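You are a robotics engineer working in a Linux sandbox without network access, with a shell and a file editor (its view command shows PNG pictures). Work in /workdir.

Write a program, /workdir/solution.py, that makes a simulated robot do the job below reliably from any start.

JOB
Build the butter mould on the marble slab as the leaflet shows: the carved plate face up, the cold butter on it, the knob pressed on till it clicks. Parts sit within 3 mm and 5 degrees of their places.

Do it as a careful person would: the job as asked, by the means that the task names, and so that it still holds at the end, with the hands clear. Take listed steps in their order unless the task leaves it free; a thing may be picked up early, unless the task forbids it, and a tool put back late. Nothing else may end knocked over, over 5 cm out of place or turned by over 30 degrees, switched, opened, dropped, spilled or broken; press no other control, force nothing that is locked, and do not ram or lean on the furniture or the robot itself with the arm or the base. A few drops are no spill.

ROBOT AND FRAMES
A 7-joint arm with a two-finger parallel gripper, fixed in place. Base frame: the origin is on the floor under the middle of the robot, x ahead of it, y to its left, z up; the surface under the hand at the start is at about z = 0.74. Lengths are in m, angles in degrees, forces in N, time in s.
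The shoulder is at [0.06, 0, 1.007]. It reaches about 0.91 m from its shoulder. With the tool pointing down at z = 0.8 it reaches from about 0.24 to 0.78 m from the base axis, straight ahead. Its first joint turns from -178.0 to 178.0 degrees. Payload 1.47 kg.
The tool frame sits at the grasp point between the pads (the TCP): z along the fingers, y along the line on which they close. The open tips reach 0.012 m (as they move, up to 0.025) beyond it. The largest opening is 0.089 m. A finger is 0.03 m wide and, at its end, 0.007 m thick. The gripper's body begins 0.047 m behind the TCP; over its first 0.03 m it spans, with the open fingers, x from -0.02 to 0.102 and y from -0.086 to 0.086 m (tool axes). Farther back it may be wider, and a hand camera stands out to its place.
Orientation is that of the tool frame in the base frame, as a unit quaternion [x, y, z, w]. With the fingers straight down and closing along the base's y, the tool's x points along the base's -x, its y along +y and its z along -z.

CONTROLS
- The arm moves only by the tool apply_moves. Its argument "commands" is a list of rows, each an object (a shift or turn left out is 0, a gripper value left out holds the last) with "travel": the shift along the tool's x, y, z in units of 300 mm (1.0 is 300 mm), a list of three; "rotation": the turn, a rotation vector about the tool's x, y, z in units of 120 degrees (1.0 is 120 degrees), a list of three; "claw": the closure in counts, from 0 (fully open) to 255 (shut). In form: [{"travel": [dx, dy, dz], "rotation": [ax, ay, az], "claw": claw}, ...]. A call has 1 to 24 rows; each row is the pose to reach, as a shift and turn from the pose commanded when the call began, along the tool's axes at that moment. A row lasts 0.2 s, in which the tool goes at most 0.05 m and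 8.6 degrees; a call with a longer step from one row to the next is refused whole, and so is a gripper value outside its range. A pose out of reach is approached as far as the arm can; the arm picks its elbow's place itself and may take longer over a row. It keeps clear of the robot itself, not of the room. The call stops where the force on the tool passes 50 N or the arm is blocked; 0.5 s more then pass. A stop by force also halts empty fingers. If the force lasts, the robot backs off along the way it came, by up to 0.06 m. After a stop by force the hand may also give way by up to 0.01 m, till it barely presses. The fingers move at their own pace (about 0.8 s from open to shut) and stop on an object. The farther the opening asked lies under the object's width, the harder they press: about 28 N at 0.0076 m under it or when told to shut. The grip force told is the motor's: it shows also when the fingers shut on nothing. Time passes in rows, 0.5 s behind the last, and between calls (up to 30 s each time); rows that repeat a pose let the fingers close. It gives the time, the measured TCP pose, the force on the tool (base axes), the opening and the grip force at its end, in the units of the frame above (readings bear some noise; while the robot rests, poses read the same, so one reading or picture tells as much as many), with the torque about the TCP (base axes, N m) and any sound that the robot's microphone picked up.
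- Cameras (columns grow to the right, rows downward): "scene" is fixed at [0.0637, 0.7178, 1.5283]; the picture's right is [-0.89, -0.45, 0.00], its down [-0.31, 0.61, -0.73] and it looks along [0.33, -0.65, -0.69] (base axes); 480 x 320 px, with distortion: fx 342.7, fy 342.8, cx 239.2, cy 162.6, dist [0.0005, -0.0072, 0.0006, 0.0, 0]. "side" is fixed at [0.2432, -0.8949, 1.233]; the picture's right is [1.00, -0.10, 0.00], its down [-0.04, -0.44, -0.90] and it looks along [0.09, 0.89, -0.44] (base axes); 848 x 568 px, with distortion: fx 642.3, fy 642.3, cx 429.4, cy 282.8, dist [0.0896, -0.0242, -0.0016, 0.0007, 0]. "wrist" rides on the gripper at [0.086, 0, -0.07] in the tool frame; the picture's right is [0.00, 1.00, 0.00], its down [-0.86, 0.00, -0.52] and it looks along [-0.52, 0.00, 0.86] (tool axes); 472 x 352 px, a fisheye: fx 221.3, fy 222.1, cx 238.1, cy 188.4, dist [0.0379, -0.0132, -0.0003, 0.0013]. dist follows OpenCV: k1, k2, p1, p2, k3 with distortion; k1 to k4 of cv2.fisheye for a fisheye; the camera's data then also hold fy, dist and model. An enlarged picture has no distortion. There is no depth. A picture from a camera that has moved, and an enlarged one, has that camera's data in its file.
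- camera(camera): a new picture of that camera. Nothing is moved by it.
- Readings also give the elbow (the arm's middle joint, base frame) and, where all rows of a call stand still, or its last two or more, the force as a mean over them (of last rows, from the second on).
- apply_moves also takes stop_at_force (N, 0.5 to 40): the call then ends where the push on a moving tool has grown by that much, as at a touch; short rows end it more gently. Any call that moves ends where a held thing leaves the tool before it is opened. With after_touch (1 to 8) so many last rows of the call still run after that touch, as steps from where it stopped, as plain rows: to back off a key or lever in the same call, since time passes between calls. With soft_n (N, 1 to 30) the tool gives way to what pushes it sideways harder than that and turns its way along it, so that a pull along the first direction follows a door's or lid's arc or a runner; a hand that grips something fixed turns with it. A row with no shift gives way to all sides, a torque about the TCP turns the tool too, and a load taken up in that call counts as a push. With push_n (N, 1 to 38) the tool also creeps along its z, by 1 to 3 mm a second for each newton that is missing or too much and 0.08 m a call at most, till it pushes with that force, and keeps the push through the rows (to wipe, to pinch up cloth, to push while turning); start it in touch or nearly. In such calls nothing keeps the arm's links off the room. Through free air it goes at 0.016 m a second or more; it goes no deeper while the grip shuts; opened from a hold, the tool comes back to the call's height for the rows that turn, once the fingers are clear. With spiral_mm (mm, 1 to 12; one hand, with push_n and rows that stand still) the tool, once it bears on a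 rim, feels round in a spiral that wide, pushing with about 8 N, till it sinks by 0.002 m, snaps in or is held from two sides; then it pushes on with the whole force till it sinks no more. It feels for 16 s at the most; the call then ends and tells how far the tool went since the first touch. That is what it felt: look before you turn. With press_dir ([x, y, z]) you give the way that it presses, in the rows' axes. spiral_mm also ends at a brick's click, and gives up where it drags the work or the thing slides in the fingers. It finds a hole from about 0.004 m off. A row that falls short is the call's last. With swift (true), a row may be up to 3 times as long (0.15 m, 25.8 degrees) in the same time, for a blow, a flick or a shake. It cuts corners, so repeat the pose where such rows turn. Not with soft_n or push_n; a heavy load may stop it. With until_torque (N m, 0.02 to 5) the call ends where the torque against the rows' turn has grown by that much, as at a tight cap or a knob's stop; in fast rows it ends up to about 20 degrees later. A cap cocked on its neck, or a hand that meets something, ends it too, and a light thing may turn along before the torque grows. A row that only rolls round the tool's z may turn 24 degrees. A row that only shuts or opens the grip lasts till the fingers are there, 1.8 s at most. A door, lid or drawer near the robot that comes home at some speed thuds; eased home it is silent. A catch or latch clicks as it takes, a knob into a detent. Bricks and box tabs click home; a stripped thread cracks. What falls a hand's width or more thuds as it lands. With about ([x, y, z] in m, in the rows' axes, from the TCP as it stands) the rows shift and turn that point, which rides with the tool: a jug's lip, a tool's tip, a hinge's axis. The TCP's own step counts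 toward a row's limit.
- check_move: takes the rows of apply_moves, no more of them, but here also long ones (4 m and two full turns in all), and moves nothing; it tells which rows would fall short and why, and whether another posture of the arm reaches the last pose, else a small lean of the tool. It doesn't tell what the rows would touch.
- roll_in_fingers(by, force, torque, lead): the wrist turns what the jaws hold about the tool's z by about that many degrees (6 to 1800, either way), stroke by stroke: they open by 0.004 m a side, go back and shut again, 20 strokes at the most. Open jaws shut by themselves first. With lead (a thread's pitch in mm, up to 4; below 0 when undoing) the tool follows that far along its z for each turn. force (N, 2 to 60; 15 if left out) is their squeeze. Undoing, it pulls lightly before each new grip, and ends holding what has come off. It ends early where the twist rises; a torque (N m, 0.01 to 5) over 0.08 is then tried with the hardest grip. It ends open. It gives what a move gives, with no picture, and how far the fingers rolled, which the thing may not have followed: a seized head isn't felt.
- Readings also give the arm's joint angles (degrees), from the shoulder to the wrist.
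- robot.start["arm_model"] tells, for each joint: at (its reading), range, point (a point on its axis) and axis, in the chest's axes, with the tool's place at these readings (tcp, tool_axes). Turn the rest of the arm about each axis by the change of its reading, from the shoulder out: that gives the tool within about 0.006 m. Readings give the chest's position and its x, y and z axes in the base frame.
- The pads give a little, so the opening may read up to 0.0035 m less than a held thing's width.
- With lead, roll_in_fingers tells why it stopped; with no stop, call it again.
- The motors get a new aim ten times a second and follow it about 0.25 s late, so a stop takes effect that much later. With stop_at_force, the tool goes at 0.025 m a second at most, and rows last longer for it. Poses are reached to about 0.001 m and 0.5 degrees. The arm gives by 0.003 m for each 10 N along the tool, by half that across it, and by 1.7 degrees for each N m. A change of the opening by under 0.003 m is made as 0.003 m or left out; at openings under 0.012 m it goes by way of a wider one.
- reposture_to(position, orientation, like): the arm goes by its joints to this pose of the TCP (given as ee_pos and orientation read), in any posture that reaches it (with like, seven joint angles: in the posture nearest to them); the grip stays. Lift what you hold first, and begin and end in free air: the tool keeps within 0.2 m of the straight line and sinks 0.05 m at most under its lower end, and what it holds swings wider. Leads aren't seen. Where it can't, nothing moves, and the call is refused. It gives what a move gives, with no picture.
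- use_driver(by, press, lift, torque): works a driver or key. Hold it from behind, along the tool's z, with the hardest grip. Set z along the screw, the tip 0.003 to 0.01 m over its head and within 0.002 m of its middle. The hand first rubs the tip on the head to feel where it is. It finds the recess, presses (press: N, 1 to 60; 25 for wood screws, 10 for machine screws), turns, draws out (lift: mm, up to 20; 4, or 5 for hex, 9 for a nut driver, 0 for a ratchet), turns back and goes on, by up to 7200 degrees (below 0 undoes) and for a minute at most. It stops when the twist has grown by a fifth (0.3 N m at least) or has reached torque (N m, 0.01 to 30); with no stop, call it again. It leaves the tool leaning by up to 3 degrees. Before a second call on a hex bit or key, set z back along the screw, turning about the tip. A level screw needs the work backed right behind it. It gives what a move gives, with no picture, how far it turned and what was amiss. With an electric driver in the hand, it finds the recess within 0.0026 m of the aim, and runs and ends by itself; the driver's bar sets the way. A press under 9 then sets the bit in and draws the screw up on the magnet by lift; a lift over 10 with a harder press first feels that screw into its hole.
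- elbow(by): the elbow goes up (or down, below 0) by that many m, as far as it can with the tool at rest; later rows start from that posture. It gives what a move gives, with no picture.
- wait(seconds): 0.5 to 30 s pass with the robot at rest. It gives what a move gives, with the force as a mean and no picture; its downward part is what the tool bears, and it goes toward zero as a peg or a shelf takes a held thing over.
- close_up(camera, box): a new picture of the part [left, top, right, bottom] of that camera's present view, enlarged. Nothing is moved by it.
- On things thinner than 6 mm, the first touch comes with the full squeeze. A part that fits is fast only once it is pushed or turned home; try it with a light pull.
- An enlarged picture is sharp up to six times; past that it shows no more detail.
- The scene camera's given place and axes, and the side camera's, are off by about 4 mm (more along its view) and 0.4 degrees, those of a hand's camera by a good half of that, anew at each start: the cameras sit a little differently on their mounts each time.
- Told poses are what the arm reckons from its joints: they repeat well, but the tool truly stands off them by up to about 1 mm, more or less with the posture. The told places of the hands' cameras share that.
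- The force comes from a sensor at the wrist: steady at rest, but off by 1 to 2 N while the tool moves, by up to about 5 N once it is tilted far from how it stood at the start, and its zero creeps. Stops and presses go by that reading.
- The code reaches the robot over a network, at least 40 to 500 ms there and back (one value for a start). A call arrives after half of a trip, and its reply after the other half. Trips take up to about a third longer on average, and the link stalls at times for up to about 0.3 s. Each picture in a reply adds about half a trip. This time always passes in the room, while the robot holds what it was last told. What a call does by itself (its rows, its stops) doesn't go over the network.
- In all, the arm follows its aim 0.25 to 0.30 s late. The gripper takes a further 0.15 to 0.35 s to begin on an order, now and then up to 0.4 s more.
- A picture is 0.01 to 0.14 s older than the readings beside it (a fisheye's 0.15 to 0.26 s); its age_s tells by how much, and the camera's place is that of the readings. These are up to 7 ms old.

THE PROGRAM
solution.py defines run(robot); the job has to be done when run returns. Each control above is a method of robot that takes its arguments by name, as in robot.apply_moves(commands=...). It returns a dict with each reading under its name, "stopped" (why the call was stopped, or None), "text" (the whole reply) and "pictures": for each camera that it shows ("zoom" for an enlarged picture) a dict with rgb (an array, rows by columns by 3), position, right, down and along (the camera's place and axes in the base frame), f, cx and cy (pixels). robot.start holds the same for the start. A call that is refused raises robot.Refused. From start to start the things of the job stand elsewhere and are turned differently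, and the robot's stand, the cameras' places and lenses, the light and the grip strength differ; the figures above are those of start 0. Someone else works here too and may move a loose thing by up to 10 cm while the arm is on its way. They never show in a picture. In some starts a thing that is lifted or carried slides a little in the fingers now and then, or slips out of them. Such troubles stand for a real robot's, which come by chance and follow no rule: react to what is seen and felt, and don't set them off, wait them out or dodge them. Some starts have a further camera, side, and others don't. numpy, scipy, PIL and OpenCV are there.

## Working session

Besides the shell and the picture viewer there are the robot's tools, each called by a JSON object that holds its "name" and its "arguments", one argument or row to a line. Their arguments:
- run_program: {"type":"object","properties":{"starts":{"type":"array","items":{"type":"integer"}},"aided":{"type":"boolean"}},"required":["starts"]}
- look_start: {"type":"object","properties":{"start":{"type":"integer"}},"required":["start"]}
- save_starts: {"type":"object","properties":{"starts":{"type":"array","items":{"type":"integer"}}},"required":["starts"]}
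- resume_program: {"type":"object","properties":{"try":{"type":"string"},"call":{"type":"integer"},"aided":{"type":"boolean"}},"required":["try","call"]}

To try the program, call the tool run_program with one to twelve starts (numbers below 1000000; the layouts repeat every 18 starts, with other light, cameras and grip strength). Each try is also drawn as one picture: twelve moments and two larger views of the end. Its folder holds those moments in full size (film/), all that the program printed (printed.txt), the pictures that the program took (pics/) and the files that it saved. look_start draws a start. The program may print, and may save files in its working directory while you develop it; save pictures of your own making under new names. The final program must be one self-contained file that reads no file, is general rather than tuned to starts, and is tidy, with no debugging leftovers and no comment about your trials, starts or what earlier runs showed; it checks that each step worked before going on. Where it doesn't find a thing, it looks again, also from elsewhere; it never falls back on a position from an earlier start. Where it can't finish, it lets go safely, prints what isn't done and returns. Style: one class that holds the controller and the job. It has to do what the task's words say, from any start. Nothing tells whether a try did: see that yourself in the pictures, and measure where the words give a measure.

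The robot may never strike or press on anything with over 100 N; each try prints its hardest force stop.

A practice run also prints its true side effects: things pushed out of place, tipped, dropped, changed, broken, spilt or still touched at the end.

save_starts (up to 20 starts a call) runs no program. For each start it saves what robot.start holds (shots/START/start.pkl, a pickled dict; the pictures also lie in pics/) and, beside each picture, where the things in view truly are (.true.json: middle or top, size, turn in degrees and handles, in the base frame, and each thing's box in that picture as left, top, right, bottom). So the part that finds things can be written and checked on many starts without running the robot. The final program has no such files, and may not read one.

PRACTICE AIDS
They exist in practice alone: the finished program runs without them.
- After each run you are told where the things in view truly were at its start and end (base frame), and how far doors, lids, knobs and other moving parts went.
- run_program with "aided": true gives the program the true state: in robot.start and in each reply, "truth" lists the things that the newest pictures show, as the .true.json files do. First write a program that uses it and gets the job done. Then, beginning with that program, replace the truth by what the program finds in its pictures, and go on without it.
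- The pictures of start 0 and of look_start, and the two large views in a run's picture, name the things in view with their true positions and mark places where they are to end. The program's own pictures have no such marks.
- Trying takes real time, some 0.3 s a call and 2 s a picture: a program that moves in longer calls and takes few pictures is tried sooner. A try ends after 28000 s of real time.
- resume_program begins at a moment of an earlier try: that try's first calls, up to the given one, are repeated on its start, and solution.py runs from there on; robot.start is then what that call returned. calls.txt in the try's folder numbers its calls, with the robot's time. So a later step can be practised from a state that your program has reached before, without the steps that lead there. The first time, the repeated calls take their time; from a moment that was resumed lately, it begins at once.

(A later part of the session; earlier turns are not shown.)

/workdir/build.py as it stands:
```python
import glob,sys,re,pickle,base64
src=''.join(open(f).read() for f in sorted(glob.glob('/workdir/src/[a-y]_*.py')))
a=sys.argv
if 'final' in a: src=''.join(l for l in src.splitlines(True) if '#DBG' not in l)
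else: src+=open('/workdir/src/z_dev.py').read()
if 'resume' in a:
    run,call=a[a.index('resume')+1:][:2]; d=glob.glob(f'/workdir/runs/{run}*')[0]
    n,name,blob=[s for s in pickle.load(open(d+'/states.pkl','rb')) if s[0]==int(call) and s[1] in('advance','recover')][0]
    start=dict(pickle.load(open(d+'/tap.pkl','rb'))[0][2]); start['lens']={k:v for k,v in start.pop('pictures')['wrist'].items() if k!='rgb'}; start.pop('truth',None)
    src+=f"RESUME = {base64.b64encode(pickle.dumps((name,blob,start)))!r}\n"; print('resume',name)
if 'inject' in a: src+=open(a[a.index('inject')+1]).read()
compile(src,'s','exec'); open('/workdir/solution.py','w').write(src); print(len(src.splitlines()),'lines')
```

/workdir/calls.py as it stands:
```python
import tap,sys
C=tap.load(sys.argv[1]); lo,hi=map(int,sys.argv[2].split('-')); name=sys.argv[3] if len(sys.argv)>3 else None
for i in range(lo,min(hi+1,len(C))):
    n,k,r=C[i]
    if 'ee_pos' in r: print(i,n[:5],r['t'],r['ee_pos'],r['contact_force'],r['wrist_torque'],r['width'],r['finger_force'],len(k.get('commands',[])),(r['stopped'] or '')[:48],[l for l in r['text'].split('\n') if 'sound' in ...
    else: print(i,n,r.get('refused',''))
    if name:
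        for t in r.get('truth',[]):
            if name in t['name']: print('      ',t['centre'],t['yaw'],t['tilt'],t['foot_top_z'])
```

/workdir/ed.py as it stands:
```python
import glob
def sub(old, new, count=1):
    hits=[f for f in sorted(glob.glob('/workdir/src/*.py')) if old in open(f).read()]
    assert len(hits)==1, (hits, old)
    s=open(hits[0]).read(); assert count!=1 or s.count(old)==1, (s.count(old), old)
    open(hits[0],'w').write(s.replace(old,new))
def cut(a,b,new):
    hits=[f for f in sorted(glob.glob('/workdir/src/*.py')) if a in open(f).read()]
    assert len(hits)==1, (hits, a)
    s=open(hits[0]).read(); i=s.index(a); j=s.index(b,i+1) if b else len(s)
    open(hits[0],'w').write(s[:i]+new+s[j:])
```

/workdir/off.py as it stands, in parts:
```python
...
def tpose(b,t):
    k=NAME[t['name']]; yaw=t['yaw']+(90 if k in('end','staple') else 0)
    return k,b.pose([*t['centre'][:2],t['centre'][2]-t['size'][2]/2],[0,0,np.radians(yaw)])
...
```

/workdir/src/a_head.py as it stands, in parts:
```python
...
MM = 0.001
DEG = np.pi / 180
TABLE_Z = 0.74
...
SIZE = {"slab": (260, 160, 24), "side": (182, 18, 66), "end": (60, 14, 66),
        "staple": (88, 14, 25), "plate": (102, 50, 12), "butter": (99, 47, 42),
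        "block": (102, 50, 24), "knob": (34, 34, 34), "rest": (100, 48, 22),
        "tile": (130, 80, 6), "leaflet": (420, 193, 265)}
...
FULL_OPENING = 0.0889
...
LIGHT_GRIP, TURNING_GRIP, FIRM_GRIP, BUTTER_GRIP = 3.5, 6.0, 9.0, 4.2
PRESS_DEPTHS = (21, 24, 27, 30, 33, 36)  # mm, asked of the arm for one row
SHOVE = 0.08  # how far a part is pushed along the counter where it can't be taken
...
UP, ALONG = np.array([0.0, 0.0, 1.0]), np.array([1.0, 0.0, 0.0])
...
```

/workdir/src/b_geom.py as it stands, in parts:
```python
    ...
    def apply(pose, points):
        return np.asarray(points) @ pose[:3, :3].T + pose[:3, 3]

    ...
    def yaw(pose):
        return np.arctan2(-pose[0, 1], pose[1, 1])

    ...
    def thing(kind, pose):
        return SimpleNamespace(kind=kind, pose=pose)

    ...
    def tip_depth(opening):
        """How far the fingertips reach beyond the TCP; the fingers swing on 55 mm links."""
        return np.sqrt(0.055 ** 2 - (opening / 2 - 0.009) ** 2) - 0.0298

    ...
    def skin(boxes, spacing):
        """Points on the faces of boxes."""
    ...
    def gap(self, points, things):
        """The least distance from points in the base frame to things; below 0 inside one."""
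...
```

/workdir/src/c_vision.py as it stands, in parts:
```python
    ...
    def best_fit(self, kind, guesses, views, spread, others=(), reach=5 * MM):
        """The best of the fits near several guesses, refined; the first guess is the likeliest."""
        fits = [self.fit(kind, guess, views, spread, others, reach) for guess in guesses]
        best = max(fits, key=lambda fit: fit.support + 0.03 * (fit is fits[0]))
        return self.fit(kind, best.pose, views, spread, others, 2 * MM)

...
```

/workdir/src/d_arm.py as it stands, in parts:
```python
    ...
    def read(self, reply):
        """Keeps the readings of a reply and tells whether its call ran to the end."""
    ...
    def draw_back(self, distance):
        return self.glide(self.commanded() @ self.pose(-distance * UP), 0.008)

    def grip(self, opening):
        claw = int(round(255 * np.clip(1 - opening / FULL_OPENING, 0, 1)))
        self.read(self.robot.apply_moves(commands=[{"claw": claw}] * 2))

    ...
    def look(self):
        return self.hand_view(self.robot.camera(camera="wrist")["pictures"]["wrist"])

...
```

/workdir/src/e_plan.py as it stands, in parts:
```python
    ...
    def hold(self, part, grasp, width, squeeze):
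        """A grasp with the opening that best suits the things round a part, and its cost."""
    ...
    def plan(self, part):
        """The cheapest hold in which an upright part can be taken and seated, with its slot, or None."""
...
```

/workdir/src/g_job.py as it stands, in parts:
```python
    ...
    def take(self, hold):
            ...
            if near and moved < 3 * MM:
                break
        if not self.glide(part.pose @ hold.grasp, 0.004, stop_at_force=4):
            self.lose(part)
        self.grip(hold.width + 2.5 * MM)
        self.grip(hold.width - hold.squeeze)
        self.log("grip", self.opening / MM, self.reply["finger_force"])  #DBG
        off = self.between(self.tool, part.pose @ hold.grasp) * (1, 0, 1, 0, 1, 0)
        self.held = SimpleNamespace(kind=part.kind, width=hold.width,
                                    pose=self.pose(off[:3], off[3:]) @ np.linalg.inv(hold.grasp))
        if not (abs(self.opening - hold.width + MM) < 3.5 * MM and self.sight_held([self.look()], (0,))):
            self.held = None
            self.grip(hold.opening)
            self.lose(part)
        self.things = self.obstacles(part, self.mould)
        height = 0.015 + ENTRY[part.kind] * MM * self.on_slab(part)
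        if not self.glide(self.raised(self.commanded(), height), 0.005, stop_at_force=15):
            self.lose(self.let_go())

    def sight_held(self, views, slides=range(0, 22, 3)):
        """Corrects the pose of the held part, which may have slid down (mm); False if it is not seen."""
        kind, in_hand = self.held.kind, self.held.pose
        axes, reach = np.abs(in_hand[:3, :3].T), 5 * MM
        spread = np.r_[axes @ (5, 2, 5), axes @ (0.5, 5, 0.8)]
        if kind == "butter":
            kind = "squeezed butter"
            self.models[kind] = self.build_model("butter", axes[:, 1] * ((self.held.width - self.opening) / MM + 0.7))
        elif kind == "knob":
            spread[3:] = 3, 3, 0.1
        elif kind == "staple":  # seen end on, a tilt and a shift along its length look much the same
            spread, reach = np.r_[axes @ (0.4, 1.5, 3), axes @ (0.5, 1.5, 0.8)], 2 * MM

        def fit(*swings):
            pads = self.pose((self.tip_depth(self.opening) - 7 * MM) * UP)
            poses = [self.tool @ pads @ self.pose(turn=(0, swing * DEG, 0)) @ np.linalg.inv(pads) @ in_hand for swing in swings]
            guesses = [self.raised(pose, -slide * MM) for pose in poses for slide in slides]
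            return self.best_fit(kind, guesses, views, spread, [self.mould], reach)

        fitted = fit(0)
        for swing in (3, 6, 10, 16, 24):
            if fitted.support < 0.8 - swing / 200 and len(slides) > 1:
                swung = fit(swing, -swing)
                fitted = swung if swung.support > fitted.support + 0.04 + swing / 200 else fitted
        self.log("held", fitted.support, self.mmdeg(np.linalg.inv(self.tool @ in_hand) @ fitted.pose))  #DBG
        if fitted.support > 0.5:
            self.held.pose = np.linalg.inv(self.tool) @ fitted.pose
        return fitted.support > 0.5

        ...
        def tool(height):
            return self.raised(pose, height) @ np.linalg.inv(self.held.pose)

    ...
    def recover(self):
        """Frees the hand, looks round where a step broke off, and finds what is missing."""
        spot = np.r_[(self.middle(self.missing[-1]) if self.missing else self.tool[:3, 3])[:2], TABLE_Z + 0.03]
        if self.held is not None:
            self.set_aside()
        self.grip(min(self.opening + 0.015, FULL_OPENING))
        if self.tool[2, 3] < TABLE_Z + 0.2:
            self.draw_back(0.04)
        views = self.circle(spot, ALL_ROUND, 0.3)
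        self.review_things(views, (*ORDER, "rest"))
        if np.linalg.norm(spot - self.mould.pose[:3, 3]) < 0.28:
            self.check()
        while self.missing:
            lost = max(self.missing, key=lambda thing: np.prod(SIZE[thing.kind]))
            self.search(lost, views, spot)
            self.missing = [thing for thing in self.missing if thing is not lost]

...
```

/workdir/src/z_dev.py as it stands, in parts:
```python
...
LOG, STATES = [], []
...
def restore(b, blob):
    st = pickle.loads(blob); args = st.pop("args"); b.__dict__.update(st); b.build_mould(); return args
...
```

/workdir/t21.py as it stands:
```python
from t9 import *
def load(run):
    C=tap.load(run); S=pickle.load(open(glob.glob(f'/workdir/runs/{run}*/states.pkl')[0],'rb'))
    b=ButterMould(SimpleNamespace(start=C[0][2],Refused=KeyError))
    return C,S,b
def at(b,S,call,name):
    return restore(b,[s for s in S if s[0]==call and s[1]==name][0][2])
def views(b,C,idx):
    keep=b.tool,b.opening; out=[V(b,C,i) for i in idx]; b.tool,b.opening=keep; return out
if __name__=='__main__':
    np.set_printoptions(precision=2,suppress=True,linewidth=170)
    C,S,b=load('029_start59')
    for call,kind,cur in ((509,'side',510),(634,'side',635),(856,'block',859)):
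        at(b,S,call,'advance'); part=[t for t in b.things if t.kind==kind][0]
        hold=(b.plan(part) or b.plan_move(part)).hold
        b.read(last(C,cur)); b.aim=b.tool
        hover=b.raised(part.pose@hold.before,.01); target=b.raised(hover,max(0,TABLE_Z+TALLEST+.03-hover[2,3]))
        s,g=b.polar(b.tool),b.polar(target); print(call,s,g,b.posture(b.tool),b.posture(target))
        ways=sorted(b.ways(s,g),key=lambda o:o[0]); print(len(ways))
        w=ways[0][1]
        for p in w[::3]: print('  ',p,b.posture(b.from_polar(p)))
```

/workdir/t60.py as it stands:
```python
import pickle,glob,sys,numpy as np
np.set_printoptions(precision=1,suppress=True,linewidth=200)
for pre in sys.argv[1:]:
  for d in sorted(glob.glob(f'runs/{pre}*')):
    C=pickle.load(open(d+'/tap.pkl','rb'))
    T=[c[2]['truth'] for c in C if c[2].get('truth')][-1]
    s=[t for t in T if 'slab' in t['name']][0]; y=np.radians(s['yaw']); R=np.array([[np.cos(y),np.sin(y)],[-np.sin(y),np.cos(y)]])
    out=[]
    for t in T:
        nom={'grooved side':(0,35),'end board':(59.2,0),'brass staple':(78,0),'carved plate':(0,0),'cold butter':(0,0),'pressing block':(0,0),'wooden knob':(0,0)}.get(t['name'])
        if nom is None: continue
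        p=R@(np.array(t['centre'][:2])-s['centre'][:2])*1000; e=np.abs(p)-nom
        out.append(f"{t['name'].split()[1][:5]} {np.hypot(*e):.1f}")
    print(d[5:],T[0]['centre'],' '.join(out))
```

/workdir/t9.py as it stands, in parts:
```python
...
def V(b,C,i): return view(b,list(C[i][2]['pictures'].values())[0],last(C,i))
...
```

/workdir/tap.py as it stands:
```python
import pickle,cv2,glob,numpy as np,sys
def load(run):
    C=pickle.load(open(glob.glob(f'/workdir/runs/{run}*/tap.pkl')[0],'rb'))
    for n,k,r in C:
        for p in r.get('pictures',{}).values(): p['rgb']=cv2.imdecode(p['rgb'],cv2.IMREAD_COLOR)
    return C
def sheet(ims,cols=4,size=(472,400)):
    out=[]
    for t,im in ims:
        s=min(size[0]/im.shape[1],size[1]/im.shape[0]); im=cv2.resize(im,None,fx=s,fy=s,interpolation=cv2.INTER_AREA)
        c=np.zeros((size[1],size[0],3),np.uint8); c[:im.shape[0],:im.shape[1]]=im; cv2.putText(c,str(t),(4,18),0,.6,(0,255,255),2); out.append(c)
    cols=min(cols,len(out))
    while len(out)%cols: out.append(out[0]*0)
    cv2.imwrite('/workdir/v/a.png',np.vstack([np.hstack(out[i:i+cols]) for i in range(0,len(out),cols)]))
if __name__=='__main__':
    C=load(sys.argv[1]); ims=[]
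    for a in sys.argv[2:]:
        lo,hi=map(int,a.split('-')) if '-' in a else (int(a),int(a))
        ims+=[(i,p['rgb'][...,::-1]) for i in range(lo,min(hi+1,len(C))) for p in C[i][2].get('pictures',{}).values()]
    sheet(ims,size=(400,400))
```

View /workdir/v/a.png

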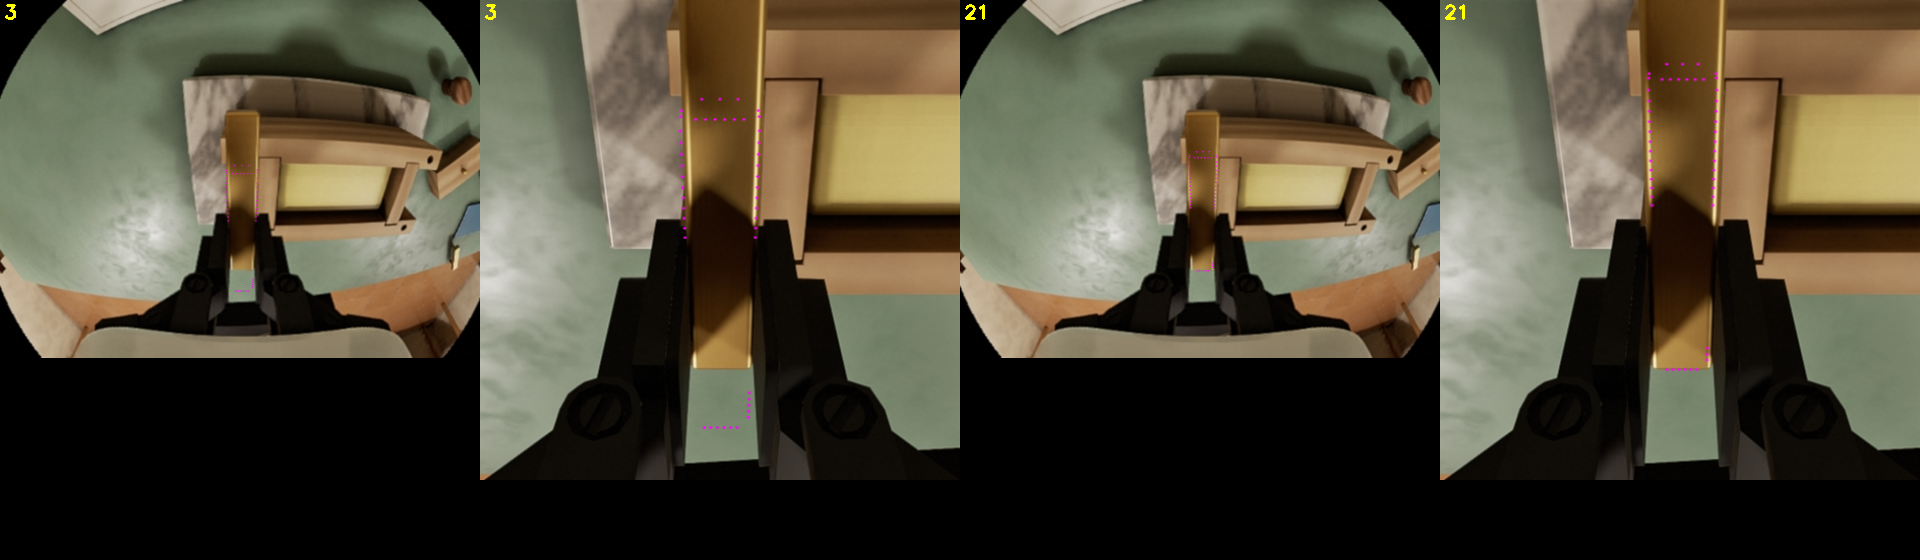

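```bash
cd /workdir && python3 calls.py 039_start119 220-228 brass | grep -v "0.303, -0.38"; python3 calls.py 039_start114 272-277 block; python3 tap.py 039_start114 272-280
```

```text
220 camera 
       [0.334, -0.112, 0.752] 57.0 0 [0.74, 0.765]
221 apply 362.4 [0.4163, -0.1705, 0.9767] [-0.8, -0.1, 0.7] [0.02, -0.11, 0.0] 0.0319 0.0 2  []
       [0.334, -0.112, 0.752] 57.0 0 [0.74, 0.765]
222 apply 365.9 [0.3342, -0.1102, 0.8394] [-0.7, -0.2, 0.6] [0.04, -0.1, 0.0] 0.0319 0.1 14  []
       [0.334, -0.112, 0.752] 57.0 0 [0.74, 0.765]
223 close_up 
       [0.334, -0.112, 0.752] 57.0 0 [0.74, 0.765]
224 apply 368.5 [0.334, -0.1116, 0.7975] [-0.8, -0.2, 0.2] [0.05, -0.11, 0.0] 0.0319 0.1 4  []
       [0.334, -0.112, 0.752] 57.0 0 [0.74, 0.765]
225 close_up 
       [0.334, -0.112, 0.752] 57.0 0 [0.74, 0.765]
226 apply 369.7 [0.3356, -0.1115, 0.7973] [-1.1, -0.4, 0.4] [0.07, -0.16, 0.0] 0.0319 0.1 2  []
       [0.334, -0.112, 0.752] 57.0 0 [0.74, 0.765]
227 apply 371.7 [0.3349, -0.112, 0.7769] [-0.9, -0.2, 0.4] [0.04, -0.14, 0.0] 0.0319 0.0 7  []
       [0.36, -0.128, 0.752] 57.0 0 [0.74, 0.765]
228 apply 373.3 [0.3348, -0.1119, 0.777] [-0.7, -0.2, 0.2] [0.04, -0.1, 0.01] 0.0159 0.0 2  []
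       [0.36, -0.128, 0.752] 57.0 0 [0.74, 0.765]
272 close_up 
       [0.396, -0.023, 0.756] -95.0 0 [0.74, 0.773]
273 apply 490.9 [0.394, -0.0466, 0.7963] [-0.4, -0.3, 0.1] [0.01, -0.07, 0.01] 0.0581 0.0 4  []
       [0.396, -0.023, 0.756] -95.0 0 [0.74, 0.773]
274 close_up 
       [0.396, -0.023, 0.756] -95.0 0 [0.74, 0.773]
275 apply 492.4 [0.394, -0.0466, 0.7964] [-0.3, -0.2, 0.2] [0.0, -0.05, 0.0] 0.0581 0.0 2  []
       [0.396, -0.023, 0.756] -95.0 0 [0.74, 0.773]
276 apply 494.6 [0.3937, -0.0467, 0.7775] [-0.5, -0.4, 0.9] [0.0, -0.08, 0.0] 0.0581 0.1 6 stopped in row 6: the force on the tool changed  []
       [0.396, -0.023, 0.756] -95.0 0 [0.74, 0.773]
277 apply 496.1 [0.3924, -0.0465, 0.7768] [-2.8, -0.3, -1.4] [0.01, 0.03, 0.03] 0.073 0.1 2  []
       [0.396, -0.023, 0.756] -95.0 0 [0.74, 0.773]
```

View /workdir/v/a.png

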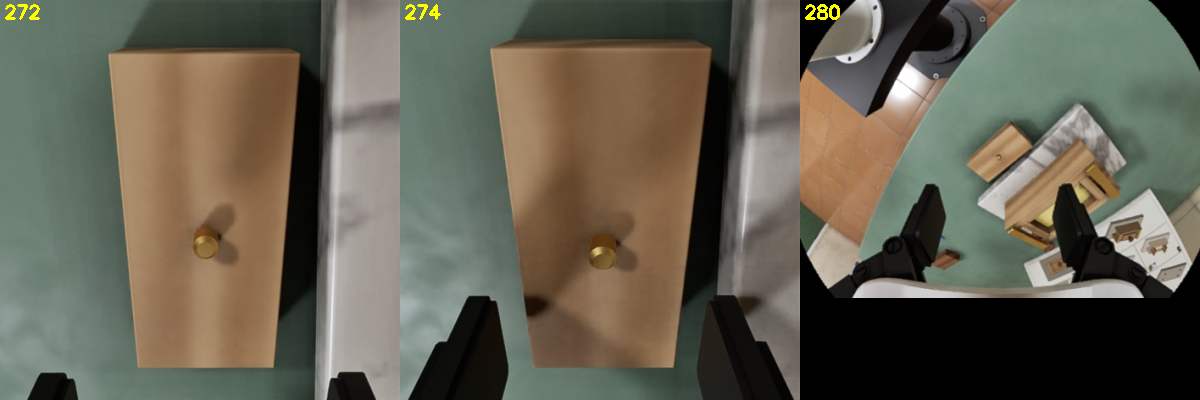

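```bash
cd /workdir && cat > e18.py <<'EOF'
from ed import *
sub('''        self.held = SimpleNamespace(kind=part.kind, width=hold.width,
                                    pose=self.pose(off[:3], off[3:]) @ np.linalg.inv(hold.grasp))
        if not (abs(self.opening - hold.width + MM) < 3.5 * MM and self.sight_held([self.look()], (0,))):
''','''        meant = self.pose(off[:3], off[3:]) @ np.linalg.inv(hold.grasp)
        self.held = SimpleNamespace(kind=part.kind, width=hold.width, pose=meant)
        if not (abs(self.opening - hold.width + MM) < 3.5 * MM
                and self.sight_held([self.look()], np.outer(SHIFTS, self.tool[:3, 0]), ())
                and np.linalg.norm((self.held.pose - meant)[:3, 3]) < 8 * MM):
''')
cut('''    def sight_held(self''','''        kind, in_hand =''','''    def sight_held(self, views, shifts=np.outer(SLIDES, -UP), swings=SWINGS):
        """Corrects the pose of the held part, which may have shifted and swung; False if it is not seen."""
''')
cut('''        def fit(*swings):''','''        self.log("held"''','''        def fit(*turns):
            pads = self.pose((self.tip_depth(self.opening) - 7 * MM) * UP)
            poses = [self.tool @ pads @ self.pose(turn=(0, turn * DEG, 0)) @ np.linalg.inv(pads) @ in_hand for turn in turns]
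            guesses = [self.pose(shift * MM) @ pose for pose in poses for shift in shifts]
            between = self.apply(self.tool @ pads, self.skin([((-15 * MM, 0, -20 * MM), (15 * MM, 0, 7 * MM))], 5 * MM))
            guesses = [guess for guess in guesses if self.gap(between, [self.thing(kind, guess)]) <= 0]
            return self.best_fit(kind, guesses or poses, views, spread, [self.mould], reach)

        fitted = fit(0)
        for swing in swings:
            if fitted.support < 0.8 - swing / 200:
                swung = fit(swing, -swing)
                fitted = swung if swung.support > fitted.support + 0.04 + swing / 200 else fitted
''')
sub('''PRESS_DEPTHS =''','''# What is tried for a part in the fingers: shifts along the pads and slides down them (mm), and swings (degrees).
SHIFTS, SLIDES, SWINGS = sorted(range(-60, 61, 4), key=abs), range(0, 22, 3), (3, 6, 10, 16, 24)
PRESS_DEPTHS =''')
sub('''        self.grip(min(self.opening + 0.015, FULL_OPENING))
        if self.tool[2, 3] < TABLE_Z + 0.2:
            self.draw_back(0.04)
''','''        if self.reply["finger_force"] > 1.0:
            self.grip(self.opening + 8 * MM)
        if self.tool[2, 3] < TABLE_Z + 0.2:
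            self.draw_back(0.04)
        self.grip(self.opening + 0.015)
''')
EOF
python3 e18.py; python3 build.py; cat > t62.py <<'EOF'
from t21 import *
import os,time
np.set_printoptions(precision=2,suppress=True,linewidth=190)
par=int(sys.argv[1]); rng=np.random.default_rng(par)
runs=[os.path.basename(d) for pre in sys.argv[2:] for d in sorted(glob.glob(f'runs/{pre}*'))][par::2]
for run in runs:
    L=open(f'runs/{run}/log.txt').read().split('\n')
    if not any('PLAN' in l for l in L): continue
    C,S,b=load(run); b.tied=1; plan=None; out=[]
    for l,l2 in zip(L,L[1:]):
        w=l.split()
        if len(w)<2: continue
        if w[1] in('PLAN','MOVE'): plan=w if w[1]=='PLAN' else None
        if w[1]=='grip' and plan and 'held' in l2:
            call=int(l2.split()[0]); kind=plan[2]
            restore(b,[s for s in S if s[0]<=call and s[1]=='advance'][-1][2])
            v=V(b,C,call)
            T=[t for t in C[call][2]['truth'] if NAME.get(t['name'])==kind]
            if not T: continue
            t=min(T,key=lambda t:np.linalg.norm(t['centre']-b.tool[:3,3]))
            if t['tilt']>3: continue
            P=tpose(b,t)[1]; res=[]
            if kind=='knob': P=b.pose(P[:3,3],(0,0,b.yaw(b.tool)))
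            for off in (0,rng.choice([-1,1])*rng.uniform(12,35)):
                meant=b.pose((off*MM,0,0))@np.linalg.inv(b.tool)@P
                b.held=SimpleNamespace(kind=kind,width=SIZE[kind][1]*MM,pose=meant)
                t0=time.time(); ok=b.sight_held([v],np.outer(SHIFTS,b.tool[:3,0]),()); d=np.linalg.norm((b.held.pose-meant)[:3,3])/MM
                res.append(ok and d<8)
                if res[-1]!=(off==0): out.append(f'**{call} {kind} off {off:.0f} ok {ok} d {d:.1f} {LOG[-1]}')
            out.append('.')
    print(run,f'{time.time()-t0:.1f}s',' '.join(out),flush=True)
EOF
(OMP_NUM_THREADS=1 timeout 550 python3 t62.py 0 035 039 > o1.txt 2>&1 &) ; OMP_NUM_THREADS=1 timeout 550 python3 t62.py 1 035 039 > o2.txt 2>&1; sleep 15; cat o1.txt o2.txt
```

```text
1974 lines
035_start100 0.2s . . . . . . . . . .
035_start102 0.2s . . . . . . . . . .
035_start104 0.2s . . . . . . . . . .
035_start106 0.4s . . . . . .
035_start96 0.2s . . . . . . . . .
035_start98 0.2s . . . . . . . . . .
039_start108 0.2s . . . . . . . . . .
039_start110 0.2s . . . . . . . . .
039_start112 0.2s . . . . . . . . . .
039_start114 0.2s . . . . . . . . . .
039_start116 0.2s . . . . . . . . . . . .
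039_start118 0.2s . . . . . . . . . .
035_start101 0.2s . . . . . . . . . .
035_start105 0.5s . . . .
035_start107 0.2s . . . . . . . . . .
035_start97 0.2s . . . . . . . .
035_start99 0.2s . . . . . . . . .
039_start109 0.2s . . . . . . . . . .
039_start111 0.2s . . . . . . . . . .
039_start113 0.2s . . . . . . . . . .
039_start115 0.2s . . . . . . . . . .
039_start117 0.2s . . . . . . . . . .
039_start119 0.2s . . . . . . . . . . . .
```

{"name": "run_program", "arguments": {
  "starts": [120,121,122,123,124,125,126,127,128,129,130,131],
  "aided": true
}}

```text
start 120: the program ran to its end; ended at 466 s after 295 calls; force stops 0; side effects: none; picture: runs/040_start120/film.png
truly, at the start (base frame, m): marble slab middle [0.409, 0.113, 0.761], turned -120.0 degrees; grooved side middle [0.328, 0.4, 0.773], turned -127.0 degrees; end board middle [0.539, 0.435, 0.773], turned -56.0 degrees; brass staple middle [0.627, -0.151, 0.752], turned -66.0 degrees; grooved side middle [0.415, 0.38, 0.773], turned -90.0 degrees; end board middle [0.575, 0.341, 0.773], turned -63.0 degrees; brass staple middle [0.7, -0.246, 0.752], turned -8.0 degrees; carved plate middle [0.307, -0.126, 0.746], turned -144.0 degrees; cold butter middle [0.27, -0.331, 0.764], turned -63.0 degrees; pressing block middle [0.437, -0.13, 0.756], turned -110.0 degrees; wooden knob middle [0.543, -0.133, 0.757], turned -57.0 degrees; staple rest middle [0.46, -0.26, 0.751], turned -90.0 degrees; butter tile middle [0.34, -0.27, 0.743], turned -90.0 degrees
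truly, at the end (base frame, m): marble slab middle [0.409, 0.113, 0.761], turned -120.0 degrees; grooved side middle [0.378, 0.131, 0.797], turned 60.0 degrees; end board middle [0.379, 0.063, 0.797], turned -121.0 degrees; brass staple middle [0.37, 0.046, 0.826], turned 60.0 degrees; grooved side middle [0.439, 0.095, 0.797], turned -120.0 degrees; end board middle [0.438, 0.165, 0.797], turned -120.0 degrees; brass staple middle [0.448, 0.181, 0.826], turned 60.0 degrees; carved plate middle [0.409, 0.114, 0.77], turned -120.0 degrees; cold butter middle [0.41, 0.113, 0.797], turned 60.0 degrees; pressing block middle [0.408, 0.113, 0.834], turned -120.0 degrees; wooden knob middle [0.408, 0.113, 0.859], turned -27.0 degrees; leaflet middle [0.737, 0.109, 0.873], turned -89.0 degrees
The butter mould is built.

start 121: the program ran to its end; ended at 506 s after 295 calls; force stops 0; side effects: none; picture: runs/040_start121/film.png
truly, at the start (base frame, m): marble slab middle [0.544, 0.106, 0.761], turned -166.0 degrees; grooved side middle [0.55, 0.393, 0.773], turned -52.0 degrees; end board middle [0.653, 0.308, 0.773], turned -127.0 degrees; brass staple middle [0.591, -0.065, 0.752], turned 110.0 degrees; grooved side middle [0.43, 0.325, 0.773], turned -68.0 degrees; end board middle [0.683, 0.253, 0.773], turned -84.0 degrees; brass staple middle [0.632, -0.259, 0.752], turned 1.0 degrees; carved plate middle [0.437, -0.126, 0.746], turned 168.0 degrees; cold butter middle [0.447, -0.282, 0.767], turned -12.0 degrees; pressing block middle [0.701, -0.198, 0.756], turned 86.0 degrees; wooden knob middle [0.582, -0.169, 0.757], turned -141.0 degrees
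truly, at the end (base frame, m): marble slab middle [0.544, 0.106, 0.761], turned -166.0 degrees; grooved side middle [0.536, 0.14, 0.797], turned 14.0 degrees; end board middle [0.488, 0.09, 0.797], turned -165.0 degrees; brass staple middle [0.62, 0.125, 0.826], turned -166.0 degrees; grooved side middle [0.553, 0.072, 0.797], turned -166.0 degrees; end board middle [0.602, 0.121, 0.797], turned -166.0 degrees; brass staple middle [0.469, 0.086, 0.826], turned 14.0 degrees; carved plate middle [0.544, 0.106, 0.77], turned -166.0 degrees; cold butter middle [0.545, 0.106, 0.797], turned 14.0 degrees; pressing block middle [0.546, 0.107, 0.834], turned -166.0 degrees; wooden knob middle [0.546, 0.107, 0.859], turned -96.0 degrees; butter tile middle [0.492, -0.271, 0.743], turned -87.0 degrees; leaflet middle [0.913, 0.052, 0.873], turned -89.0 degrees
The butter mould is built.

start 122: the program ran to its end; ended at 779 s after 416 calls; force stops 0; side effects: none; picture: runs/040_start122/film.png
truly, at the start (base frame, m): marble slab middle [0.43, 0.0, 0.761], turned -90.0 degrees; grooved side middle [0.415, 0.326, 0.773], turned -93.0 degrees; end board middle [0.564, 0.285, 0.773], turned -122.0 degrees; brass staple middle [0.295, -0.158, 0.752], turned 96.0 degrees; grooved side middle [0.281, 0.081, 0.773], turned 111.0 degrees; end board middle [0.497, 0.212, 0.773], turned -90.0 degrees; brass staple middle [0.571, -0.1, 0.752], turned 4.0 degrees; carved plate middle [0.521, -0.22, 0.746], turned -64.0 degrees; cold butter middle [0.291, -0.382, 0.767], turned -108.0 degrees; pressing block middle [0.668, -0.344, 0.756], turned -88.0 degrees; wooden knob middle [0.558, 0.097, 0.757], turned 57.0 degrees; leaflet middle [0.723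, 0.029, 0.873], turned -90.0 degrees; staple rest middle [0.46, -0.36, 0.751], turned -90.0 degrees; butter tile middle [0.343, -0.361, 0.743], turned -118.0 degrees
truly, at the end (base frame, m): marble slab middle [0.43, 0.0, 0.761], turned -90.0 degrees; grooved side middle [0.465, 0.001, 0.797], turned -90.0 degrees; end board middle [0.43, -0.058, 0.797], turned -90.0 degrees; brass staple middle [0.429, -0.077, 0.826], turned -90.0 degrees; grooved side middle [0.395, 0.001, 0.797], turned 90.0 degrees; end board middle [0.43, 0.06, 0.797], turned -90.0 degrees; brass staple middle [0.429, 0.079, 0.826], turned 90.0 degrees; carved plate middle [0.43, 0.0, 0.77], turned -90.0 degrees; cold butter middle [0.431, 0.002, 0.797], turned -90.0 degrees; pressing block middle [0.43, 0.002, 0.834], turned -90.0 degrees; wooden knob middle [0.43, 0.002, 0.859], turned 58.0 degrees; leaflet middle [0.723, 0.029, 0.873], turned -90.0 degrees
Looking again: the staple slipped out of the fingers.
Looking again: the staple slipped out of the fingers.
The butter mould is built.

start 123: the program ran to its end; ended at 468 s after 317 calls; force stops 0; side effects: none; picture: runs/040_start123/film.png
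truly, at the start (base frame, m): marble slab middle [0.525, 0.043, 0.761], turned 76.0 degrees; grooved side middle [0.434, 0.31, 0.773], turned 60.0 degrees; end board middle [0.648, 0.274, 0.773], turned -122.0 degrees; brass staple middle [0.302, -0.243, 0.752], turned 150.0 degrees; grooved side middle [0.323, 0.291, 0.773], turned 101.0 degrees; end board middle [0.625, 0.219, 0.773], turned -93.0 degrees; brass staple middle [0.646, -0.243, 0.752], turned 172.0 degrees; carved plate middle [0.323, -0.108, 0.746], turned -79.0 degrees; cold butter middle [0.396, -0.327, 0.766], turned -116.0 degrees; pressing block middle [0.4, -0.17, 0.756], turned -89.0 degrees; wooden knob middle [0.34, 0.014, 0.757], turned 45.0 degrees
truly, at the end (base frame, m): marble slab middle [0.525, 0.043, 0.761], turned 76.0 degrees; grooved side middle [0.559, 0.035, 0.797], turned -104.0 degrees; end board middle [0.51, -0.014, 0.797], turned -104.0 degrees; brass staple middle [0.544, 0.119, 0.826], turned -104.0 degrees; grooved side middle [0.491, 0.052, 0.797], turned 76.0 degrees; end board middle [0.538, 0.1, 0.797], turned -104.0 degrees; brass staple middle [0.505, -0.032, 0.826], turned -104.0 degrees; carved plate middle [0.525, 0.043, 0.77], turned -104.0 degrees; cold butter middle [0.527, 0.043, 0.797], turned -104.0 degrees; pressing block middle [0.526, 0.043, 0.834], turned -104.0 degrees; wooden knob middle [0.526, 0.043, 0.859], turned 61.0 degrees; leaflet middle [0.808, -0.08, 0.873], turned -94.0 degrees
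The butter mould is built.

start 124: the program ran to its end; ended at 481 s after 299 calls; force stops 0; side effects: none; picture: runs/040_start124/film.png
truly, at the start (base frame, m): marble slab middle [0.52, 0.062, 0.761], turned -167.0 degrees; grooved side middle [0.402, 0.35, 0.773], turned -169.0 degrees; end board middle [0.603, 0.435, 0.773], turned -124.0 degrees; brass staple middle [0.318, -0.004, 0.752], turned -56.0 degrees; grooved side middle [0.341, 0.158, 0.773], turned -87.0 degrees; end board middle [0.563, 0.335, 0.773], turned -100.0 degrees; brass staple middle [0.617, -0.36, 0.752], turned 136.0 degrees; carved plate middle [0.353, -0.147, 0.746], turned -33.0 degrees; cold butter middle [0.368, -0.306, 0.766], turned -135.0 degrees; pressing block middle [0.461, -0.14, 0.756], turned -97.0 degrees; wooden knob middle [0.598, -0.087, 0.757], turned -7.0 degrees
truly, at the end (base frame, m): marble slab middle [0.52, 0.062, 0.761], turned -167.0 degrees; grooved side middle [0.529, 0.028, 0.797], turned -167.0 degrees; end board middle [0.463, 0.048, 0.797], turned -167.0 degrees; brass staple middle [0.444, 0.046, 0.826], turned 13.0 degrees; grooved side middle [0.513, 0.096, 0.797], turned 13.0 degrees; end board middle [0.579, 0.076, 0.797], turned -167.0 degrees; brass staple middle [0.596, 0.08, 0.826], turned -167.0 degrees; carved plate middle [0.52, 0.062, 0.77], turned 13.0 degrees; cold butter middle [0.52, 0.062, 0.797], turned -166.0 degrees; pressing block middle [0.522, 0.063, 0.834], turned 13.0 degrees; wooden knob middle [0.522, 0.063, 0.859], turned 6.0 degrees; leaflet middle [0.82, 0.059, 0.873], turned -78.0 degrees; staple rest middle [0.51, -0.26, 0.751], turned -90.0 degrees
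The butter mould is built.

start 125: the program ran to its end; ended at 506 s after 320 calls; force stops 0; side effects: none; picture: runs/040_start125/film.png
truly, at the start (base frame, m): marble slab middle [0.426, 0.035, 0.761], turned -8.0 degrees; grooved side middle [0.339, 0.285, 0.773], turned -103.0 degrees; end board middle [0.435, 0.368, 0.773], turned -108.0 degrees; brass staple middle [0.499, -0.444, 0.752], turned -126.0 degrees; grooved side middle [0.716, 0.259, 0.773], turned 125.0 degrees; end board middle [0.54, 0.239, 0.773], turned -100.0 degrees; brass staple middle [0.583, -0.455, 0.752], turned 11.0 degrees; carved plate middle [0.388, -0.164, 0.746], turned 137.0 degrees; cold butter middle [0.344, -0.422, 0.767], turned 149.0 degrees; pressing block middle [0.58, -0.171, 0.756], turned -76.0 degrees; wooden knob middle [0.483, -0.136, 0.757], turned 126.0 degrees
truly, at the end (base frame, m): marble slab middle [0.426, 0.035, 0.761], turned -8.0 degrees; grooved side middle [0.421, -0.001, 0.797], turned 172.0 degrees; end board middle [0.485, 0.026, 0.797], turned 172.0 degrees; brass staple middle [0.349, 0.046, 0.826], turned -9.0 degrees; grooved side middle [0.431, 0.069, 0.797], turned -8.0 degrees; end board middle [0.368, 0.043, 0.797], turned 172.0 degrees; brass staple middle [0.504, 0.024, 0.826], turned -8.0 degrees; carved plate middle [0.426, 0.035, 0.77], turned 172.0 degrees; cold butter middle [0.426, 0.035, 0.797], turned 172.0 degrees; pressing block middle [0.426, 0.035, 0.834], turned -8.0 degrees; wooden knob middle [0.426, 0.035, 0.859], turned 149.0 degrees
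The butter mould is built.

start 126: the program ran to its end; ended at 538 s after 334 calls; force stops 0; side effects: none; picture: runs/040_start126/film.png
truly, at the start (base frame, m): marble slab middle [0.471, 0.11, 0.761], turned 80.0 degrees; grooved side middle [0.311, 0.238, 0.773], turned 108.0 degrees; end board middle [0.624, 0.295, 0.773], turned -79.0 degrees; brass staple middle [0.555, -0.271, 0.752], turned -127.0 degrees; grooved side middle [0.519, 0.47, 0.773], turned 9.0 degrees; end board middle [0.543, 0.372, 0.773], turned -54.0 degrees; brass staple middle [0.287, -0.132, 0.752], turned -89.0 degrees; carved plate middle [0.505, -0.132, 0.746], turned 128.0 degrees; cold butter middle [0.342, -0.404, 0.765], turned 58.0 degrees; pressing block middle [0.304, 0.046, 0.756], turned -73.0 degrees; wooden knob middle [0.279, -0.06, 0.757], turned -127.0 degrees; leaflet middle [0.708, 0.04, 0.873], turned -84.0 degrees
truly, at the end (base frame, m): marble slab middle [0.471, 0.11, 0.761], turned 80.0 degrees; grooved side middle [0.437, 0.116, 0.797], turned 80.0 degrees; end board middle [0.482, 0.169, 0.797], turned -100.0 degrees; brass staple middle [0.457, 0.034, 0.826], turned -100.0 degrees; grooved side middle [0.505, 0.104, 0.797], turned -100.0 degrees; end board middle [0.461, 0.052, 0.797], turned -100.0 degrees; brass staple middle [0.485, 0.187, 0.826], turned -100.0 degrees; carved plate middle [0.471, 0.109, 0.77], turned 80.0 degrees; cold butter middle [0.471, 0.109, 0.797], turned 80.0 degrees; pressing block middle [0.472, 0.11, 0.834], turned -100.0 degrees; wooden knob middle [0.472, 0.11, 0.859], turned -107.0 degrees; leaflet middle [0.708, 0.04, 0.873], turned -84.0 degrees; staple rest middle [0.46, -0.26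, 0.751], turned -90.0 degrees
Looking again: the plate is not where it was.
The butter mould is built.

start 127: the program ran to its end; ended at 642 s after 334 calls; force stops 0; side effects: none; picture: runs/040_start127/film.png
truly, at the start (base frame, m): marble slab middle [0.253, 0.358, 0.761], turned 126.0 degrees; grooved side middle [0.009, 0.518, 0.773], turned -60.0 degrees; end board middle [0.118, 0.72, 0.773], turned -6.0 degrees; brass staple middle [0.41, 0.435, 0.752], turned 176.0 degrees; grooved side middle [0.231, 0.617, 0.773], turned -137.0 degrees; end board middle [0.089, 0.644, 0.773], turned -58.0 degrees; brass staple middle [0.661, 0.308, 0.752], turned 57.0 degrees; carved plate middle [0.382, 0.118, 0.746], turned 142.0 degrees; cold butter middle [0.553, 0.098, 0.767], turned -150.0 degrees; pressing block middle [0.34, 0.573, 0.756], turned 114.0 degrees; wooden knob middle [0.512, 0.388, 0.757], turned -157.0 degrees; leaflet middle [0.437, 0.715, 0.873], turned -45.0 degrees
truly, at the end (base frame, m): marble slab middle [0.253, 0.358, 0.761], turned 126.0 degrees; grooved side middle [0.282, 0.379, 0.797], turned -54.0 degrees; end board middle [0.288, 0.31, 0.797], turned -54.0 degrees; brass staple middle [0.299, 0.295, 0.826], turned 126.0 degrees; grooved side middle [0.225, 0.337, 0.797], turned 126.0 degrees; end board middle [0.218, 0.405, 0.797], turned -54.0 degrees; brass staple middle [0.207, 0.421, 0.826], turned 126.0 degrees; carved plate middle [0.253, 0.358, 0.77], turned 126.0 degrees; cold butter middle [0.254, 0.359, 0.797], turned -54.0 degrees; pressing block middle [0.252, 0.357, 0.834], turned 126.0 degrees; wooden knob middle [0.252, 0.357, 0.859], turned -151.0 degrees
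Looking again: the block is not where it was.
The butter mould is built.

start 128: the program ran to its end; ended at 476 s after 299 calls; force stops 0; side effects: none; picture: runs/040_start128/film.png
truly, at the start (base frame, m): marble slab middle [0.529, -0.078, 0.761], turned 1.0 degrees; grooved side middle [0.486, 0.152, 0.773], turned 48.0 degrees; end board middle [0.599, 0.105, 0.773], turned -93.0 degrees; brass staple middle [0.551, -0.228, 0.752], turned 72.0 degrees; grooved side middle [0.439, 0.324, 0.773], turned 134.0 degrees; end board middle [0.575, 0.029, 0.773], turned -85.0 degrees; brass staple middle [0.654, -0.346, 0.752], turned -125.0 degrees; carved plate middle [0.445, -0.333, 0.746], turned 30.0 degrees; cold butter middle [0.411, -0.55, 0.766], turned 46.0 degrees; pressing block middle [0.544, -0.338, 0.756], turned -89.0 degrees; wooden knob middle [0.363, -0.231, 0.757], turned 168.0 degrees; leaflet middle [0.846, -0.01, 0.873], turned -83.0 degrees
truly, at the end (base frame, m): marble slab middle [0.529, -0.078, 0.761], turned 1.0 degrees; grooved side middle [0.529, -0.043, 0.797], turned 0.0 degrees; end board middle [0.471, -0.078, 0.797], turned -179.0 degrees; brass staple middle [0.607, -0.077, 0.826], turned 1.0 degrees; grooved side middle [0.53, -0.113, 0.797], turned -179.0 degrees; end board middle [0.589, -0.078, 0.797], turned -179.0 degrees; brass staple middle [0.452, -0.078, 0.826], turned -179.0 degrees; carved plate middle [0.529, -0.078, 0.77], turned 1.0 degrees; cold butter middle [0.529, -0.079, 0.797], turned -179.0 degrees; pressing block middle [0.53, -0.079, 0.834], turned 1.0 degrees; wooden knob middle [0.53, -0.079, 0.859], turned -161.0 degrees; leaflet middle [0.846, -0.01, 0.873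], turned -83.0 degrees; staple rest middle [0.56, -0.46, 0.751], turned -90.0 degrees; butter tile middle [0.426, -0.478, 0.743], turned -87.0 degrees
The butter mould is built.

start 129: the program ran to its end; ended at 605 s after 351 calls; force stops 0; side effects: none; picture: runs/040_start129/film.png
truly, at the start (base frame, m): marble slab middle [0.446, 0.06, 0.761], turned 176.0 degrees; grooved side middle [0.332, 0.28, 0.773], turned 81.0 degrees; end board middle [0.563, 0.309, 0.773], turned -70.0 degrees; brass staple middle [0.411, -0.171, 0.752], turned -59.0 degrees; grooved side middle [0.577, 0.403, 0.773], turned 175.0 degrees; end board middle [0.458, 0.203, 0.773], turned -70.0 degrees; brass staple middle [0.343, -0.388, 0.756], turned -105.0 degrees; carved plate middle [0.31, -0.125, 0.746], turned 89.0 degrees; cold butter middle [0.669, -0.318, 0.761], turned 86.0 degrees; pressing block middle [0.538, -0.347, 0.756], turned 101.0 degrees; wooden knob middle [0.278, -0.237, 0.757], turned 69.0 degrees; staple rest middle [0.46, -0.36, 0.751], turned -90.0 degrees; butter tile middle [0.358, -0.404, 0.743], turned -93.0 degrees
truly, at the end (base frame, m): marble slab middle [0.446, 0.06, 0.761], turned 176.0 degrees; grooved side middle [0.449, 0.096, 0.797], turned -4.0 degrees; end board middle [0.506, 0.057, 0.797], turned 176.0 degrees; brass staple middle [0.368, 0.066, 0.826], turned -5.0 degrees; grooved side middle [0.444, 0.025, 0.797], turned 176.0 degrees; end board middle [0.387, 0.064, 0.797], turned -4.0 degrees; brass staple middle [0.524, 0.055, 0.826], turned -4.0 degrees; carved plate middle [0.446, 0.06, 0.77], turned 176.0 degrees; cold butter middle [0.446, 0.061, 0.797], turned 176.0 degrees; pressing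 block middle [0.446, 0.061, 0.834], turned 176.0 degrees; wooden knob middle [0.446, 0.061, 0.859], turned 125.0 degrees; leaflet middle [0.768, 0.017, 0.873], turned -77.0 degrees
Looking again: the block is not where it was.
The butter mould is built.

start 130: the program ran to its end; ended at 670 s after 333 calls; force stops 0; side effects: none; picture: runs/040_start130/film.png
truly, at the start (base frame, m): marble slab middle [0.463, 0.092, 0.761], turned -16.0 degrees; grooved side middle [0.426, 0.353, 0.773], turned -86.0 degrees; end board middle [0.63, 0.251, 0.773], turned -61.0 degrees; brass staple middle [0.642, -0.114, 0.752], turned -3.0 degrees; grooved side middle [0.338, 0.326, 0.773], turned -107.0 degrees; end board middle [0.51, 0.297, 0.773], turned -102.0 degrees; brass staple middle [0.552, -0.426, 0.752], turned -61.0 degrees; carved plate middle [0.393, -0.115, 0.746], turned -62.0 degrees; cold butter middle [0.3, -0.355, 0.765], turned 92.0 degrees; pressing block middle [0.517, -0.16, 0.756], turned -40.0 degrees; wooden knob middle [0.687, -0.345, 0.757], turned 109.0 degrees; leaflet middle [0.791, -0.035, 0.873], turned -89.0 degrees; staple rest middle [0.51, -0.31, 0.751], turned -90.0 degrees
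truly, at the end (base frame, m): marble slab middle [0.463, 0.092, 0.761], turned -16.0 degrees; grooved side middle [0.473, 0.125, 0.797], turned -16.0 degrees; end board middle [0.406, 0.107, 0.797], turned -17.0 degrees; brass staple middle [0.389, 0.114, 0.826], turned -17.0 degrees; grooved side middle [0.454, 0.058, 0.797], turned 164.0 degrees; end board middle [0.521, 0.076, 0.797], turned 163.0 degrees; brass staple middle [0.538, 0.069, 0.826], turned -17.0 degrees; carved plate middle [0.463, 0.092, 0.77], turned -16.0 degrees; cold butter middle [0.462, 0.093, 0.797], turned 164.0 degrees; pressing block middle [0.464, 0.092, 0.834], turned -17.0 degrees; wooden knob middle [0.464, 0.092, 0.859], turned 153.0 degrees; leaflet middle [0.791, -0.035, 0.873], turned -89.0 degrees
Looking again: the block is not where it was.
The butter mould is built.

start 131: the program ran to its end; ended at 833 s after 416 calls; force stops 0; side effects: none; picture: runs/040_start131/film.png
truly, at the start (base frame, m): marble slab middle [0.55, 0.002, 0.761], turned -111.0 degrees; grooved side middle [0.367, 0.014, 0.773], turned 97.0 degrees; end board middle [0.589, 0.299, 0.773], turned -83.0 degrees; brass staple middle [0.473, -0.49, 0.756], turned -175.0 degrees; grooved side middle [0.431, 0.216, 0.773], turned 20.0 degrees; end board middle [0.591, 0.194, 0.773], turned -101.0 degrees; brass staple middle [0.676, -0.298, 0.752], turned 99.0 degrees; carved plate middle [0.477, -0.278, 0.746], turned 41.0 degrees; cold butter middle [0.351, -0.453, 0.761], turned 88.0 degrees; pressing block middle [0.756, -0.376, 0.756], turned -178.0 degrees; wooden knob middle [0.607, -0.202, 0.757], turned -143.0 degrees
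truly, at the end (base frame, m): marble slab middle [0.55, 0.002, 0.761], turned -111.0 degrees; grooved side middle [0.517, 0.014, 0.797], turned 69.0 degrees; end board middle [0.529, -0.053, 0.797], turned -111.0 degrees; brass staple middle [0.577, 0.074, 0.826], turned -111.0 degrees; grooved side middle [0.582, -0.01, 0.797], turned -111.0 degrees; end board middle [0.57, 0.057, 0.797], turned -111.0 degrees; brass staple middle [0.522, -0.071, 0.826], turned 69.0 degrees; carved plate middle [0.55, 0.003, 0.77], turned 69.0 degrees; cold butter middle [0.551, 0.003, 0.797], turned 70.0 degrees; pressing block middle [0.551, 0.002, 0.834], turned -111.0 degrees; wooden knob middle [0.551, 0.002, 0.859], turned -135.0 degrees; leaflet middle [0.871, -0.103, 0.873], turned -86.0 degrees; staple rest middle [0.56, -0.41, 0.751], turned -90.0 degrees
The butter mould is built.
```

```bash
cd /workdir && python3 t60.py 030 032 033 035 039 040 2>/dev/null | awk '{m=0; s=""; for(i=5;i<NF;i+=2){ if($(i+1)>=1.95 && $(i+1)<20) s=s" "$i" "$(i+1)}; if(s!="") print $1, s}'; for r in 126 127 129 130; do echo == $r; grep -B5 -A12 -E "INTERRUPTED.*not where" runs/040_start$r/log.txt | grep -v -E "review|member|elbow" | cut -c1-170; done
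```

```text
030_start61  stapl 2.2 stapl 2.3 block 2.2 knob 2.2
030_start62  stapl 2.4
030_start64  butte 3.0
030_start67  block 2.0 knob 2.0
030_start70  block 2.0 knob 2.0
032_start77  butte 2.2
032_start80  block 2.2 knob 2.2
032_start81  stapl 2.2
033_start85  stapl 2.2
033_start87  stapl 2.0
035_start102  butte 2.0
035_start97  side 2.0 butte 2.0
039_start117  block 2.0 knob 2.0
039_start119  butte 2.2
040_start121  board 2.2 block 2.2 knob 2.2
040_start122  butte 2.2 block 2.0 knob 2.0
040_start123  butte 2.0
040_start124  block 2.2 knob 2.2
== 126
  40 refit plate 0.949 [0.28 -0.11 0.03 0.00 0.04 0.14]
  42 refit plate 0.178 [6.74 2.32 0.00 -0.00 0.01 -0.76]
  42 INTERRUPTED the plate is not where it was
  60 locate plate 0.28/-60 0.86/238 0.50/53 0.86/238 0.86/178 0.86/241 0.62/109 0.63/115 0.86/239 0.56/89 0.58/76
== 127
 232 PLAN block 0.0248 [0.00 0.00 36.62 180.00 0.00 0.00] 0.068 0 0
 238 refit block 0.94 [-0.12 -0.47 -0.08 0.00 0.11 -0.09]
 240 refit block 0.249 [2.65 -3.65 -0.00 0.00 0.00 -2.37]
 240 INTERRUPTED the block is not where it was
 259 locate block 0.33/-40 0.89/306 0.47/40 0.89/305 0.89/305 0.89/305 0.89/305 0.56/98 0.56/87 0.00/-inf 0.56/86
== 129
 259 PLAN block 0.0518 [-0.00 -0.00 36.62 0.00 180.00 0.00] 0.068 0 0
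 265 refit block 0.94 [-0.64 -0.56 0.04 0.00 -0.04 -0.70]
 267 refit block 0.151 [-4.11 3.56 0.00 0.00 0.01 -10.65]
 267 INTERRUPTED the block is not where it was
 278 locate block 0.16/-143 0.81/259 0.31/-58 0.81/259 0.80/256 0.81/258 0.81/260 0.82/266 0.80/257 0.66/104 0.55/87
 287 located block 0.905 578 [608.84 -283.29 752.21] [-0.00 0.01 1.00]
 287 PLAN block 0.066 [-0.00 -0.00 36.62 0.00 180.00 0.00] 0.068 0 0
 290 refit block 0.939 [0.13 0.08 -0.23 0.01 -0.04 0.04]
 292 refit block 0.94 [0.13 -0.29 -0.17 0.01 -0.07 0.05]
 296 grip 50 16.3
 297 held 0.931 [-0.22 -0.51 0.11 0.02 0.19 0.14]
 302 held 0.864 [0.49 0.16 -0.08 0.13 -0.13 -0.01]
== 130
 235 BUILT staple 0.196 0.312 False
 235 PLAN block 0.0138 [-0.00 -0.00 36.62 0.00 180.00 0.00] 0.068 0 0
 241 refit block 0.265 [-0.17 -2.54 -0.11 0.00 -0.02 1.85]
 241 INTERRUPTED the block is not where it was
 259 locate block 0.34/-39 0.83/274 0.34/-39 0.84/277 0.83/276 0.84/280 0.83/277 0.45/30 0.56/64 0.45/30 0.62/100
```

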